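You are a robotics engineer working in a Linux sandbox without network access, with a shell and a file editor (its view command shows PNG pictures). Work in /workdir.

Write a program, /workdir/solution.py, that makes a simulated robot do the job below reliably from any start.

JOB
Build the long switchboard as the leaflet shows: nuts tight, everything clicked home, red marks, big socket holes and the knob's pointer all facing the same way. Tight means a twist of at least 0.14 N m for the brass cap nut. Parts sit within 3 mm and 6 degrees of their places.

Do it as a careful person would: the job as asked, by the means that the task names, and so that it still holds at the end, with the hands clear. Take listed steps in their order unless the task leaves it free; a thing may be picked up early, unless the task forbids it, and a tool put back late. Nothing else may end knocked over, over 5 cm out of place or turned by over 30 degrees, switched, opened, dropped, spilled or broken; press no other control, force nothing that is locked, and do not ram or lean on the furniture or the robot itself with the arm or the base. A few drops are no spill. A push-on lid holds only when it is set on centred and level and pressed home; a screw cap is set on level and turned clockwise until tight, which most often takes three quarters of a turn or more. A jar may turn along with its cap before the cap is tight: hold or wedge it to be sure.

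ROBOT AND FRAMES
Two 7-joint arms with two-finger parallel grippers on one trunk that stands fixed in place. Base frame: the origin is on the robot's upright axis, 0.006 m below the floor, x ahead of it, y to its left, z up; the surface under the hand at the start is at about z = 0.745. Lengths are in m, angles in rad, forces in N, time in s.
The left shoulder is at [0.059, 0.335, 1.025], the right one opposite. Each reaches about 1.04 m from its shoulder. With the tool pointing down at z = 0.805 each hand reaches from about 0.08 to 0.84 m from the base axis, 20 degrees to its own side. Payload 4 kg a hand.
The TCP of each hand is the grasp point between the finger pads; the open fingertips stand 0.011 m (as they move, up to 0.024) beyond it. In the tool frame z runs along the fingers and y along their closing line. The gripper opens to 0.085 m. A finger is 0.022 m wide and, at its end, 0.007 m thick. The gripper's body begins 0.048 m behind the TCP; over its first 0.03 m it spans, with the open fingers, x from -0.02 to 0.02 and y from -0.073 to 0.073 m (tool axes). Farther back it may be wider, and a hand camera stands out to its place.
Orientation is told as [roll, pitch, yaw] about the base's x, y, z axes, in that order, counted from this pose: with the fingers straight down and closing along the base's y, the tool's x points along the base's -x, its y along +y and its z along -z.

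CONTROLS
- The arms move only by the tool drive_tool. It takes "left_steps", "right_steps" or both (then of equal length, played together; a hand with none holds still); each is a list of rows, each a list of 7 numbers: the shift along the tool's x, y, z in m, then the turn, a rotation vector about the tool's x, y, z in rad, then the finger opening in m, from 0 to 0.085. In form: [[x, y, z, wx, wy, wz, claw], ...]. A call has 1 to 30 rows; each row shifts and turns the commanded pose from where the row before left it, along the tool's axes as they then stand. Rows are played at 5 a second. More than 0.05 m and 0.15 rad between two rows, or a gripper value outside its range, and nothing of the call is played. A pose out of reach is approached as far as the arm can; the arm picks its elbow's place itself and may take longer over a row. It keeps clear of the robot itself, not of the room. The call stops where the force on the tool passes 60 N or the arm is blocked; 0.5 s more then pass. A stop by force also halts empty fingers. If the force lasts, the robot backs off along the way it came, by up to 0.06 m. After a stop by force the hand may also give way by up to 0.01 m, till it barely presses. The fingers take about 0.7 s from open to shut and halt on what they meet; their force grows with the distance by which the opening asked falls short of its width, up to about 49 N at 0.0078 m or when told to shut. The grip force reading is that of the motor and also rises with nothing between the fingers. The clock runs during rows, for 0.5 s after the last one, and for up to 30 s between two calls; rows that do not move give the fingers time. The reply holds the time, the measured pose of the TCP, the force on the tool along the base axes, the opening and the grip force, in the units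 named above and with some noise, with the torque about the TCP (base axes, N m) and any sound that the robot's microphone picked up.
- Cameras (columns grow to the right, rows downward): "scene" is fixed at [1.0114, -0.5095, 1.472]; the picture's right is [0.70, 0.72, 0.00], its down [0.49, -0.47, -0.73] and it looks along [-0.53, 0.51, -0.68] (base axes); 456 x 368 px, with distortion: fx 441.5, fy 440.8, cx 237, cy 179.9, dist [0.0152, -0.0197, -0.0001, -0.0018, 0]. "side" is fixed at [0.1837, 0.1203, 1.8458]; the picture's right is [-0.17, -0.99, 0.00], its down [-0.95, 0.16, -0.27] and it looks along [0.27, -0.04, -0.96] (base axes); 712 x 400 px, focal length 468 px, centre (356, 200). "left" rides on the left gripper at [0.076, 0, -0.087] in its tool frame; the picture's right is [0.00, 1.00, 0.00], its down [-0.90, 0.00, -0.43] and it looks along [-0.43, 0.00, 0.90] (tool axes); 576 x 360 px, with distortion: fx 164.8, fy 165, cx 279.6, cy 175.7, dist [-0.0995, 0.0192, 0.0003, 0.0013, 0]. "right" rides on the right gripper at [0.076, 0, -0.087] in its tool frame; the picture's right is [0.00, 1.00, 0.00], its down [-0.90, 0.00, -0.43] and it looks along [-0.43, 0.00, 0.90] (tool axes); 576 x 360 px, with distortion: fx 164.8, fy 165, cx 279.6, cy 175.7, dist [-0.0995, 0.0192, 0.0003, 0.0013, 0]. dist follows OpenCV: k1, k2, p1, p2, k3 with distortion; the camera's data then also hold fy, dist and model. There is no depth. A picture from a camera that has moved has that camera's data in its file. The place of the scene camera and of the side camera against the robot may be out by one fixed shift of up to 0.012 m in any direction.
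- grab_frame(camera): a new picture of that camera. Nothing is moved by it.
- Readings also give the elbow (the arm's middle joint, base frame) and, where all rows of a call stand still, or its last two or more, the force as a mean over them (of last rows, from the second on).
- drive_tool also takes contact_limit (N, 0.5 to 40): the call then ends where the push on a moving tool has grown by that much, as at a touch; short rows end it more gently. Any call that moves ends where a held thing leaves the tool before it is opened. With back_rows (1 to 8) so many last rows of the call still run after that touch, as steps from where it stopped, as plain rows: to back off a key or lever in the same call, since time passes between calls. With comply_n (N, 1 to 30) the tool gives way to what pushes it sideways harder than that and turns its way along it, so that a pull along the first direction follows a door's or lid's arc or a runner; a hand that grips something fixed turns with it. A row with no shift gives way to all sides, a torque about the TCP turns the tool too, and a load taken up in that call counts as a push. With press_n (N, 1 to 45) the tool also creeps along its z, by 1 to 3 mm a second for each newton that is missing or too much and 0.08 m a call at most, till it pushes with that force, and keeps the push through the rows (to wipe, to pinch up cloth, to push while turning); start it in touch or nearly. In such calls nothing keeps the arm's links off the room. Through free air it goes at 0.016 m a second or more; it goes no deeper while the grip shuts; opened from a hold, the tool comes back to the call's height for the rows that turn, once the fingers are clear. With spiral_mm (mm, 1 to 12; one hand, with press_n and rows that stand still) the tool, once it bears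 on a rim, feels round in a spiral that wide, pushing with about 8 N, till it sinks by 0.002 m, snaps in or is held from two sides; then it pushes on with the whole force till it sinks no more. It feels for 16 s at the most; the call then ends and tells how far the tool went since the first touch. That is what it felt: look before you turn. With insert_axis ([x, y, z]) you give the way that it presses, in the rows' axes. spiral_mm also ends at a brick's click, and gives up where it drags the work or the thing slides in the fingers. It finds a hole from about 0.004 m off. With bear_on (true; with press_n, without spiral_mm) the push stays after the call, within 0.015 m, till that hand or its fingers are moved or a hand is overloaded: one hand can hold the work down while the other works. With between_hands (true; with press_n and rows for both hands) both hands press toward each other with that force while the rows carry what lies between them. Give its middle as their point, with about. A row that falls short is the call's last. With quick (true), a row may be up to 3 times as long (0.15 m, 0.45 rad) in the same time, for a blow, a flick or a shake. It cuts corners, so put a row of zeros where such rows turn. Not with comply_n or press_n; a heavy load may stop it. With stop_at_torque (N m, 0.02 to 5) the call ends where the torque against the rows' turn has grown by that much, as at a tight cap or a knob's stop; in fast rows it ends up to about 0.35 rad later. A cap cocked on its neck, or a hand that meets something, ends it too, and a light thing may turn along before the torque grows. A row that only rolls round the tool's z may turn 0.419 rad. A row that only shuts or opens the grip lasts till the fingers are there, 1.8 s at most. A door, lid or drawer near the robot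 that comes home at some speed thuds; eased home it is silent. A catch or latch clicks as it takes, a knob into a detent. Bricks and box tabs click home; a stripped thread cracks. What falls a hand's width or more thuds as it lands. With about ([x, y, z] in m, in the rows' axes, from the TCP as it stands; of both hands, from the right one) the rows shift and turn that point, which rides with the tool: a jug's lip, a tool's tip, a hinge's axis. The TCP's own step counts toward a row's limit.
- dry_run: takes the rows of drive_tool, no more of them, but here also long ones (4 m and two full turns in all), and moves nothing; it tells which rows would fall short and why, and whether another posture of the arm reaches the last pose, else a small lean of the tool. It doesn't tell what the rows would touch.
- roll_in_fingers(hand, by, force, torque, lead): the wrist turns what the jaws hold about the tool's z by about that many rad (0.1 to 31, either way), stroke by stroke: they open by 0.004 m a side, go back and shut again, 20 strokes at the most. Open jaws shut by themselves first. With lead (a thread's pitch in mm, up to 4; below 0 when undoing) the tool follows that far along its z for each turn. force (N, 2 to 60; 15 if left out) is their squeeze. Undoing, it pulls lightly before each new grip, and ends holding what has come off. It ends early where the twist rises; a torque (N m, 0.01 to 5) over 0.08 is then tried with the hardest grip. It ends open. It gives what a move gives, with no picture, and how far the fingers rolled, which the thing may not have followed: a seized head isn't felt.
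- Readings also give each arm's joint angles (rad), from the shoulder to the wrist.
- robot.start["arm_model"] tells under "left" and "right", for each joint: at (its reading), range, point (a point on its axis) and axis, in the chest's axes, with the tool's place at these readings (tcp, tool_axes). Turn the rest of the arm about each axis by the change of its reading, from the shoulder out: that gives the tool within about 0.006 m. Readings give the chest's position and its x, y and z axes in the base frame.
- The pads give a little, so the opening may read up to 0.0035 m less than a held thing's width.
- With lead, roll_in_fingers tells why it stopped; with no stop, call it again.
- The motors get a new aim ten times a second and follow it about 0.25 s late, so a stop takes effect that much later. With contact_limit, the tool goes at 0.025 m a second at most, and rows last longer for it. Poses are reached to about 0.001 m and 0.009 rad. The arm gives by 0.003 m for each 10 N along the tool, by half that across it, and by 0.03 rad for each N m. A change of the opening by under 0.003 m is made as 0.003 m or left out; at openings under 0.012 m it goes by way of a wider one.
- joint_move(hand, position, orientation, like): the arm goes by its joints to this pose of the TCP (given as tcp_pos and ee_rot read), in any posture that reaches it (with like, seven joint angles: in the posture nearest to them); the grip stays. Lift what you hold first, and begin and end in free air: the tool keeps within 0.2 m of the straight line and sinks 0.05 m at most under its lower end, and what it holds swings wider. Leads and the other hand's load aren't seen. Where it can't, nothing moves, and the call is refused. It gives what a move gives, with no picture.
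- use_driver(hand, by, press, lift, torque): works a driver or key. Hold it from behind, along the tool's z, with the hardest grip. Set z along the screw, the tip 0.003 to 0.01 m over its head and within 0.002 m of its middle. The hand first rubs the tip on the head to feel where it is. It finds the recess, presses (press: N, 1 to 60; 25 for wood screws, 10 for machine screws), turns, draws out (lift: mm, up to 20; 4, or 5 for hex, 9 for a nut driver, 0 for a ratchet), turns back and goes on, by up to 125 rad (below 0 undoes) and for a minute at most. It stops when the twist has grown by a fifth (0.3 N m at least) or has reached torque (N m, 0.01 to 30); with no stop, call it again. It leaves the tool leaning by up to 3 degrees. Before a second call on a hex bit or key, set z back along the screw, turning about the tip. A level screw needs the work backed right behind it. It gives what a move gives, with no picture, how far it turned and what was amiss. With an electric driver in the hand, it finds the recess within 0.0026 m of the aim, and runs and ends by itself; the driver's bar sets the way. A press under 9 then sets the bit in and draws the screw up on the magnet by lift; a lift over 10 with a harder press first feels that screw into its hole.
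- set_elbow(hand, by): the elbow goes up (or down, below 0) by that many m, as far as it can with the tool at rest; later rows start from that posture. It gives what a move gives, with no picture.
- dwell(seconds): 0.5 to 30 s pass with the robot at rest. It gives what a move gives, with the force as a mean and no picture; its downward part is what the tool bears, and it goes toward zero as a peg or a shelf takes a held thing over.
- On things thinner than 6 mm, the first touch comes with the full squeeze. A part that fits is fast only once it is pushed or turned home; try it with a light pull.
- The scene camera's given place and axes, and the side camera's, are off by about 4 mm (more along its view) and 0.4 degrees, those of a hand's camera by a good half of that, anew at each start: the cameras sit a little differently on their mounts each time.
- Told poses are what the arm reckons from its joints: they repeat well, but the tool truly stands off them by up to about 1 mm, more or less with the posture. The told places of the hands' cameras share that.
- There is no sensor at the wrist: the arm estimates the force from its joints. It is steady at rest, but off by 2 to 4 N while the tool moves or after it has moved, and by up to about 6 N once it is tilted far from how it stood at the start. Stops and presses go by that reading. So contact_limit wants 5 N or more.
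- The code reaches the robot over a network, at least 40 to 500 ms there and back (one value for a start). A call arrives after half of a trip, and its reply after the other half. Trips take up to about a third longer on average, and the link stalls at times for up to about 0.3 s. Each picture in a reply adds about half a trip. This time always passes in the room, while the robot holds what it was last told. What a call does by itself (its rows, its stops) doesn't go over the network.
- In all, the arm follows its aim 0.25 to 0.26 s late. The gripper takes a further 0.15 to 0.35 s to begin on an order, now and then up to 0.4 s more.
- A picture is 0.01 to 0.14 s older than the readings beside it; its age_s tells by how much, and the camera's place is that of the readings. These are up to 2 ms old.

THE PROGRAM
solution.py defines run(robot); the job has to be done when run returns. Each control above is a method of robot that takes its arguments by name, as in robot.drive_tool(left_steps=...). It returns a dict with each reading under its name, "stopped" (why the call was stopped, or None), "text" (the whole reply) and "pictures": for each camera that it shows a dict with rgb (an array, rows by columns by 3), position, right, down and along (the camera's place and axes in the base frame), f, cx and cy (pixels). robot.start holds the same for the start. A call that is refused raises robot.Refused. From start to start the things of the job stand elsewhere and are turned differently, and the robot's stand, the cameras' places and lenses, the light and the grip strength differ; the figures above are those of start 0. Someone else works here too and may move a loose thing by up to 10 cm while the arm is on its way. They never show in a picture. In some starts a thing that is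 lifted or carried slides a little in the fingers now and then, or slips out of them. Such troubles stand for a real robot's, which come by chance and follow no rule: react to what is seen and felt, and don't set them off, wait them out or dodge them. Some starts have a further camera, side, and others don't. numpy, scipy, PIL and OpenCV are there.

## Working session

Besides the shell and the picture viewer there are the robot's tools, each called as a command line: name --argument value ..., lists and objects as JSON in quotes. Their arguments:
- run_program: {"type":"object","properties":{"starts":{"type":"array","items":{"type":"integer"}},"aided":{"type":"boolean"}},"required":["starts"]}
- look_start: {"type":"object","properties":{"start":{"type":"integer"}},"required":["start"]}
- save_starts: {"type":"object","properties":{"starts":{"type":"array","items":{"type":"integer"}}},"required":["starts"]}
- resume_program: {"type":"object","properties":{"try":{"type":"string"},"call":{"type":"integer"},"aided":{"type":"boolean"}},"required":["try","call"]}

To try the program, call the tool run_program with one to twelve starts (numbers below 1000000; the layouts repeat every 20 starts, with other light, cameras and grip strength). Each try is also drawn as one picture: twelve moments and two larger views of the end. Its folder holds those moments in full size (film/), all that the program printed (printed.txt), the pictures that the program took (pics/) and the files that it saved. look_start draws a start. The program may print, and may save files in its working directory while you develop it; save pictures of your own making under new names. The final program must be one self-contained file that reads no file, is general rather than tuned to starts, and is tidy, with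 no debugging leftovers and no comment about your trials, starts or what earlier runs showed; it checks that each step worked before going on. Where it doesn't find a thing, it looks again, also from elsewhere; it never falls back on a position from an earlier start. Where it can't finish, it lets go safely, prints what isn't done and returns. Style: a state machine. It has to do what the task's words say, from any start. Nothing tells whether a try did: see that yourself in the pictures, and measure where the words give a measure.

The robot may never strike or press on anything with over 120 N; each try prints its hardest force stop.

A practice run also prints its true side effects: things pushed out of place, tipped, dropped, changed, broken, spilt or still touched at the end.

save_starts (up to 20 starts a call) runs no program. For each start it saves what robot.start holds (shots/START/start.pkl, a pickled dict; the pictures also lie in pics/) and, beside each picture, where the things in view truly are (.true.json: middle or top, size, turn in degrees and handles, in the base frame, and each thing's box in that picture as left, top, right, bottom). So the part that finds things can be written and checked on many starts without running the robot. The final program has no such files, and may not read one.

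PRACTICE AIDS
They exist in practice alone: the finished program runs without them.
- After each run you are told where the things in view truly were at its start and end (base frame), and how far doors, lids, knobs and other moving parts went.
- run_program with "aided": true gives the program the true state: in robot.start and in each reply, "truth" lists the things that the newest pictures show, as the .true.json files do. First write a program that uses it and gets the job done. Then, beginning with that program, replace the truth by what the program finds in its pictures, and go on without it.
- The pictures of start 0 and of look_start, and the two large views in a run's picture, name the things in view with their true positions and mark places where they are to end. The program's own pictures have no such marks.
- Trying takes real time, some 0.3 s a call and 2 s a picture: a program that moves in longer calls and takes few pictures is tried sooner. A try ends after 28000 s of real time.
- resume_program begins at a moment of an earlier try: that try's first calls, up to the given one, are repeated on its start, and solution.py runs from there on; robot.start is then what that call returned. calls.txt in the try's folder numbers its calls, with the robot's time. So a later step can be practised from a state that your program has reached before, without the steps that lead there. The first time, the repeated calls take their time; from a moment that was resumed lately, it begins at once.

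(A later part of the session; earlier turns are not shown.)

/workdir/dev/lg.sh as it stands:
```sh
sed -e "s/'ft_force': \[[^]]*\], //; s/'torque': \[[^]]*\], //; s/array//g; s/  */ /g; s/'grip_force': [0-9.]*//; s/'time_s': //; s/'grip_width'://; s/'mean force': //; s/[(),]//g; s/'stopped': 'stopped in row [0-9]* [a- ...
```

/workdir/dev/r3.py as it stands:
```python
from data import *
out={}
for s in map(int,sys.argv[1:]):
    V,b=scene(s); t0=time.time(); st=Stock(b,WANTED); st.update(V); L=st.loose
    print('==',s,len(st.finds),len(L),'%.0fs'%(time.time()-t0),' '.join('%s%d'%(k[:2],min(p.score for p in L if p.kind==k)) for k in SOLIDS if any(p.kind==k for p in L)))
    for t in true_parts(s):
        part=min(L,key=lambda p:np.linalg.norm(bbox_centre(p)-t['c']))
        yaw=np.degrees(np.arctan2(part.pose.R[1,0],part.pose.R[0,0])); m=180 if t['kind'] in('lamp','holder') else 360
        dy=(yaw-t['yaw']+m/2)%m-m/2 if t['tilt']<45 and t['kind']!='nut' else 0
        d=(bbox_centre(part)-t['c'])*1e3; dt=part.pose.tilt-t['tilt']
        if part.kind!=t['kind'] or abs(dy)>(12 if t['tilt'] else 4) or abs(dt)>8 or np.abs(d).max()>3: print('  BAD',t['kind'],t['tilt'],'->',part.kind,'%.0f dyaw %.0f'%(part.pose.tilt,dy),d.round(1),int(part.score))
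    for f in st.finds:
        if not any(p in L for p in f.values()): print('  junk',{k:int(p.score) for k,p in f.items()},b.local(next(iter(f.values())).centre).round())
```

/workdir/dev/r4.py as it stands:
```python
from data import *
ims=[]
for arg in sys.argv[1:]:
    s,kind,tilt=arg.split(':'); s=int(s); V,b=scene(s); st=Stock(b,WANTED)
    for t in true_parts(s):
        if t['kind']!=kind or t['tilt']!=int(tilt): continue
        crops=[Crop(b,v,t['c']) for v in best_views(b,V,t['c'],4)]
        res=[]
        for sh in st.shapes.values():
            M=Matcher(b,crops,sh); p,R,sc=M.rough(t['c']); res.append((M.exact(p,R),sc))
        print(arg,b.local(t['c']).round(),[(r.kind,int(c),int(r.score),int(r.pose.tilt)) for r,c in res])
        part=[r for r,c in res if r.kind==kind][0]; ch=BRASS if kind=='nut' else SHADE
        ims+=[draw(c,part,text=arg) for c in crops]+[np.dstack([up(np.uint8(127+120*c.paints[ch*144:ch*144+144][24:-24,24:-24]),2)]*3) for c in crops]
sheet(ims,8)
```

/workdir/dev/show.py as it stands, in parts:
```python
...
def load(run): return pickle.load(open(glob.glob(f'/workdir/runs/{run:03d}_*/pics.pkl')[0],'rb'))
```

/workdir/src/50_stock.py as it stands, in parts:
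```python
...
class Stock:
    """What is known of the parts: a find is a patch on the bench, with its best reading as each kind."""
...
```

View /tmp/a.png

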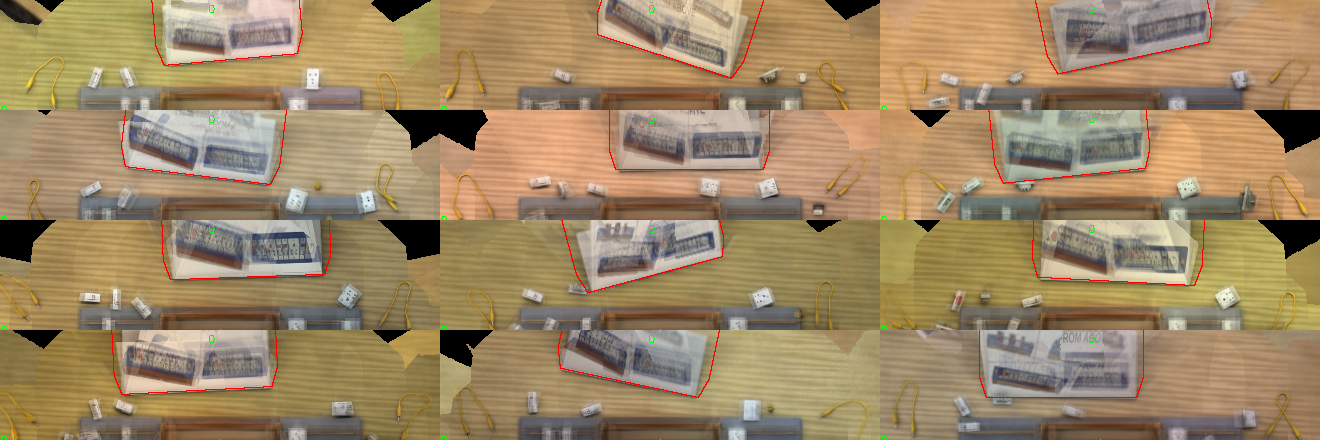

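```bash
cd /workdir
grep -i "row" runs/008_start2/log.txt | cut -c1-900; echo; grep -v "^ " runs/015_start2/log.txt runs/016_start2/log.txt | grep -E "knob|holder" | cut -c18-150 | head -24; python - <<'E'
import pickle
st=pickle.load(open('/workdir/shots/0/start.pkl','rb'))
print(st['arm_model']['left']['range'], st['arm_model']['right']['range'])
E
grep -E "contact_limit|press_n" runs/014_start2/calls.log | sh dev/lg.sh | cut -c1-200 | head -12;  grep -E "contact_limit" runs/014_start2/calls.log | grep -o "'ft_force': [^]]*\].*stopped" | cut -c1-40
```

```text
{'stopped': None, 'text': 'every row is in reach', 'every row is in reach': '', 'truth': [{'name': 'long cover plate', 'centre': [0.442, -0.035, 0.77], 'size': [0.359, 0.078, 0.003], 'yaw': -86.0, 'tilt': 0, 'foot_top_z': [0.768, 0.771]}, {'name': 'brass cap nut', 'centre': [0.669, -0.278, 0.749], 'size': [0.019, 0.019, 0.014], 'yaw': 149.0, 'tilt': 0, 'foot_top_z': [0.742, 0.756]}, {'name': 'brass cap nut', 'centre': [0.669, -0.341, 0.749], 'size': [0.019, 0.019, 0.014], 'yaw': -121.0, 'tilt': 0, 'foot_top_z': [0.742, 0.756]}, {'name': 'clip-in socket', 'centre': [0.571, -0.26, 0.767], 'size': [0.045, 0.056, 0.021], 'yaw': -86.0, 'tilt': 0, 'foot_top_z': [0.756, 0.777]}, {'name': 'clip-in socket', 'centre': [0.629, -0.436, 0.766], 'size': [0.045, 0.056, 0.021], 'yaw': 166.0, 'tilt': 4, 'foot_top_z': [0.754, 0.778]}, {'name': 'clip-in switch', 'centre': [0.523, 0.366, 0.768], 'size': [0.
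{'stopped': None, 'text': 'right hand would fall short: row 4, 5 (row 4: joint 4 at its end (1 is at the shoulder); short by 0.122 m and 0.0 rad; another posture of the arm reaches the last pose)', 'right hand would fall short': 'row 4, 5 (row 4: joint 4 at its end (1 is at the shoulder); short by 0.122 m and 0.0 rad; another posture of the arm reaches the last pose)', 'truth': [{'name': 'long cover plate', 'centre': [0.442, -0.035, 0.77], 'size': [0.359, 0.078, 0.003], 'yaw': -86.0, 'tilt': 0, 'foot_top_z': [0.768, 0.771]}, {'name': 'brass cap nut', 'centre': [0.669, -0.278, 0.749], 'size': [0.019, 0.019, 0.014], 'yaw': 149.0, 'tilt': 0, 'foot_top_z': [0.742, 0.756]}, {'name': 'brass cap nut', 'centre': [0.669, -0.341, 0.749], 'size': [0.019, 0.019, 0.014], 'yaw': -121.0, 'tilt': 0, 'foot_top_z': [0.742, 0.756]}, {'name': 'clip-in socket', 'centre': [0.571, -0.26, 0.767], 'size': [0.045

og.txt:pull knob 11.9 -2.8 0.0255  ([0.811, 0.827], -99.0, 0)
og.txt:pull knob 12.7 -2.7 0.0255  ([0.812, 0.828], -99.0, 0)
og.txt:pull knob 13.9 -1.6 0.0255  ([0.813, 0.829], -99.0, 0)
og.txt:push knob 8 19.2 8.2 0.0  ([0.81, 0.826], -100.0, 0)
og.txt:push knob 16 19.0 15.4 0.0  ([0.81, 0.826], -100.0, 1)
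og.txt:push knob 24 18.7 23.5 0.0  ([0.81, 0.827], -100.0, 2)
og.txt:push knob 32 18.0 32.2 0.0 snap ([0.809, 0.826], -100.0, 2)
og.txt:push knob 40 17.9 40.7 0.0  ([0.809, 0.826], -100.0, 2)
og.txt:push knob 45 17.9 45.7 0.0  ([0.809, 0.826], -100.0, 2)
og.txt:push knob 8 19.2 8.6 0.0  ([0.81, 0.827], -98.0, 0)
og.txt:push knob 16 19.0 17.1 0.0  ([0.81, 0.827], -98.0, 1)
og.txt:push knob 24 17.8 24.1 0.0 snap ([0.809, 0.826], -98.0, 2)
og.txt:push knob 32 17.7 32.5 0.0  ([0.809, 0.826], -98.0, 2)
og.txt:push knob 40 17.5 40.7 0.0  ([0.809, 0.826], -98.0, 2)
og.txt:push knob 45 17.5 45.6 0.0  ([0.809, 0.826], -98.0, 2)
og.txt:pull knob 11.8 -4.2 0.0255  ([0.809, 0.825], -98.0, 0)
og.txt:pull knob 13.1 -5.3 0.0255  ([0.811, 0.827], -98.0, 0)
og.txt:pull knob 14.6 -5.4 0.0255  ([0.812, 0.828], -98.0, 0)
og.txt:pull holder 1.3 0.7 0.0559  ([0.79, 0.811], -86.0, 0)
og.txt:pull holder 2.3 0.4 0.0559  ([0.791, 0.812], -86.0, 0)
og.txt:pull holder 3.5 0.5 0.0559  ([0.792, 0.813], -86.0, 0)
og.txt:push holder 8 3.7 8.2 0.0365  ([0.788, 0.81], -86.0, 0)
og.txt:push holder 16 3.4 16.9 0.0372  ([0.788, 0.81], -86.0, 0)
og.txt:push holder 24 2.2 23.1 0.0384 snap ([0.787, 0.808], -86.0, 0)
[[-3.05433, 3.05433], [-2.19911, 2.19911], [-3.05433, 3.05433], [0.03491, 2.53073], [-3.05433, 3.05433], [-2.04204, 2.04204], [-3.05433, 3.05433]] [[-3.05433, 3.05433], [-2.19911, 2.19911], [-3.05433, 3.05433], [0.03491, 2.53073], [-3.05433, 3.05433], [-2.04204, 2.04204], [-3.05433, 3.05433]]
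drive r 7 {'contact_limit': 7.0} [ 570.7 -259.9 792.2] err [-0.1 0.3 0.1 -0.2 0.1 -0. ] {295.5  0.0741 } [ 0.26 0.78 0.21 1.59 -0.2 0.8 -1.46]
drive r 6 {'contact_limit': 7.0} [557.1 -83.7 824.7] err [ 0.2 0. -4.1 0.1 0.1 0. ] {TOUCH 303.5  0.0555 } [ 0.59 0.8 0.24 1.42 -0.21 0.95 -1.8 ]
drive r 5 {'press_n': 10} [557.2 -83.6 824.5] err [-0.1 -0.1 0.2 -0. -0. -0.1] {305.5 [-2.31 -1.5 8.83]  0.0555 } [ 0.59 0.8 0.24 1.42 -0.21 0.95 -1.8 ]
drive r 5 {'press_n': 18} [557.3 -83.6 824.3] err [-0.1 -0.2 0.4 0.1 -0.1 -0.1] {307.2 [-5.11 -2.99 16.51]  0.0555 } [ 0.59 0.8 0.23 1.42 -0.21 0.94 -1.8 ]
drive r 5 {'press_n': 26} [557.3 -83.6 823.4] err [-0.1 -0.2 1.3 -0. -0.1 -0.1] {308.9 [-7.97 -3.0 23.94]  0.0555  'heard': 'snap'} [ 0.59 0.8 0.24 1.42 -0.21 0.94 -1.8 ]
drive r 5 {'press_n': 34} [557.5 -83.5 823.4] err [-0.2 -0.4 1.3 -0. -0.1 -0.1] {310.6 [-10.37 -4.16 32.77]  0.0555 } [ 0.59 0.8 0.24 1.41 -0.21 0.95 -1.8 ]
drive r 5 {'press_n': 44} [557.7 -83.5 822.5] err [-0.2 -0.6 2.2 -0.1 -0.3 -0.2] {312.3 [-13.49 -5.96 41.68]  0.0555 } [ 0.58 0.81 0.23 1.41 -0.21 0.95 -1.79]
drive r 7 {'contact_limit': 7.0} [ 523.3 -418.1 790. ] err [ 1.3 0.3 0.1 -0.2 0.2 -0.1] {324.6  0.0745 } [ 0.03 0.73 0.34 1.76 -0.33 0.72 -1.4 ]
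drive r 6 {'contact_limit': 7.0} [ 562.7 -151.1 840.6] err [ -0.3 0.2 -20.3 0.4 -0. 0. ] {TOUCH 332.1  0.0559 } [ 0.49 0.73 0.25 1.5 -0.21 0.93 -1.67]
drive r 5 {'press_n': 10 'spiral_mm': 3} [ 561.8 -153.5 825.8] err [ 2.4 1.2 14.8 0.2 -0.1 0.6] {'stopped': 'stopped in row 5 right hand: it sank and bears again or is held fro' 337.1 [-1.2 0.26 5.52]
drive r 5 {'press_n': 10} [ 562.3 -153.4 825.6] err [-0.1 -0.5 0.2 0.1 -0.1 -0.1] {338.8 [-0.05 -0.75 8.29]  0.0559 } [ 0.48 0.75 0.25 1.52 -0.22 0.89 -1.67]
drive r 5 {'press_n': 18} [ 562.6 -153.2 825.5] err [-0.2 -0.8 0.3 0.1 -0. -0.2] {340.5 [-2.91 -1.77 16.85]  0.0559 } [ 0.48 0.75 0.25 1.52 -0.22 0.89 -1.67]
```

```bash
cd /workdir; ls runs/014_start2 runs/014_start2/pics | head -30; cat runs/014_start2/pics/$(ls runs/014_start2/pics | grep 'right.json' | tail -1) | head -c 700; echo; head -3 runs/014_start2/calls.txt | cut -c1-150; grep -c . runs/014_start2/calls.txt; grep -n -E "grab|dry" runs/008_start2/calls.txt | tail -8 | cut -c1-100; grep roll runs/009_start2/log.txt | cut -c1-420
```

```text
runs/014_start2:
calls.log
calls.txt
film
film.png
log.txt
pics
pics.pkl
printed.txt
solution.py
state.pkl

runs/014_start2/pics:
125_right.json
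125_right.png
132_right.json
132_right.png
135_right.json
135_right.png
145_right.json
145_right.png
152_right.json
152_right.png
155_right.json
155_right.png
166_right.json
166_right.png
173_right.json
173_right.png
176_right.json
{"position": [0.573, -0.2651, 0.9409], "right": [-0.9971, -0.0762, -0.0017], "down": [-0.0697, 0.9006, 0.429], "along": [-0.0312, 0.4279, -0.9033], "f": 164.8, "cx": 279.6, "cy": 175.7, "fy": 165.0, "dist": [-0.0995, 0.0192, 0.0003, 0.0013, 0], "model": "radial", "age_s": 0.025}
1 3.6 s drive_tool
2 3.8 s grab_frame
3 4.1 s grab_frame
250
22:22 33.9 s dry_run
23:23 34.1 s dry_run
25:25 37.5 s grab_frame
32:32 46.6 s grab_frame
37:37 51.8 s grab_frame
39:39 53.8 s grab_frame
42:42 57.5 s grab_frame
44:44 59.3 s grab_frame
roll [ -0.13  -0.02  -3.41  -0.23   0.91 100.25] {'time_s': 176.6, 'tcp_pos': [0.5652, -0.1904, 0.8337], 'ee_rot': [-0.009, 0.011, -0.103], 'ft_force': [0.3, 0.5, -0.3], 'mean force': [0.1, 0.28, -0.38], 'torque': [-0.09, 0.16, 0.13], 'grip_width': 0.0289, 'grip_force': 0.1, 'fingers rolled': 14.312, 'strokes': 6} time_s: 176.6
roll [ 0.63  1.85 -1.81 -1.27  0.17 99.97] {'time_s': 248.1, 'tcp_pos': [0.5634, -0.1913, 0.8321], 'ee_rot': [0.01, 0.016, -0.098], 'ft_force': [-1.2, -0.2, -1.7], 'mean force': [-1.25, -0.2, -1.79], 'torque': [0.12, 0.01, 0.04], 'grip_width': 0.0277, 'grip_force': 0.0, 'fingers rolled': 15.708, 'strokes': 6} time_s: 248.1
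roll [ 2.19  1.16 -1.11 -0.5  -0.6  11.33] {'stopped': 'the twist at the wrist rose to the torque asked for', 'time_s': 287.6, 'tcp_pos': [0.5642, -0.1928, 0.8314], 'ee_rot': [0.009, -0.009, 1.449], 'ft_force': [-0.7, 1.1, -1.5], 'mean force': [-0.81, 1.14, -1.47], 'torque': [-0.23, 0.22, -0.05], 'grip_width': 0.0277, 'grip_force': 0.1, 'fingers rolled': 5.411, 'strokes': 4} time_s: 287.6
```

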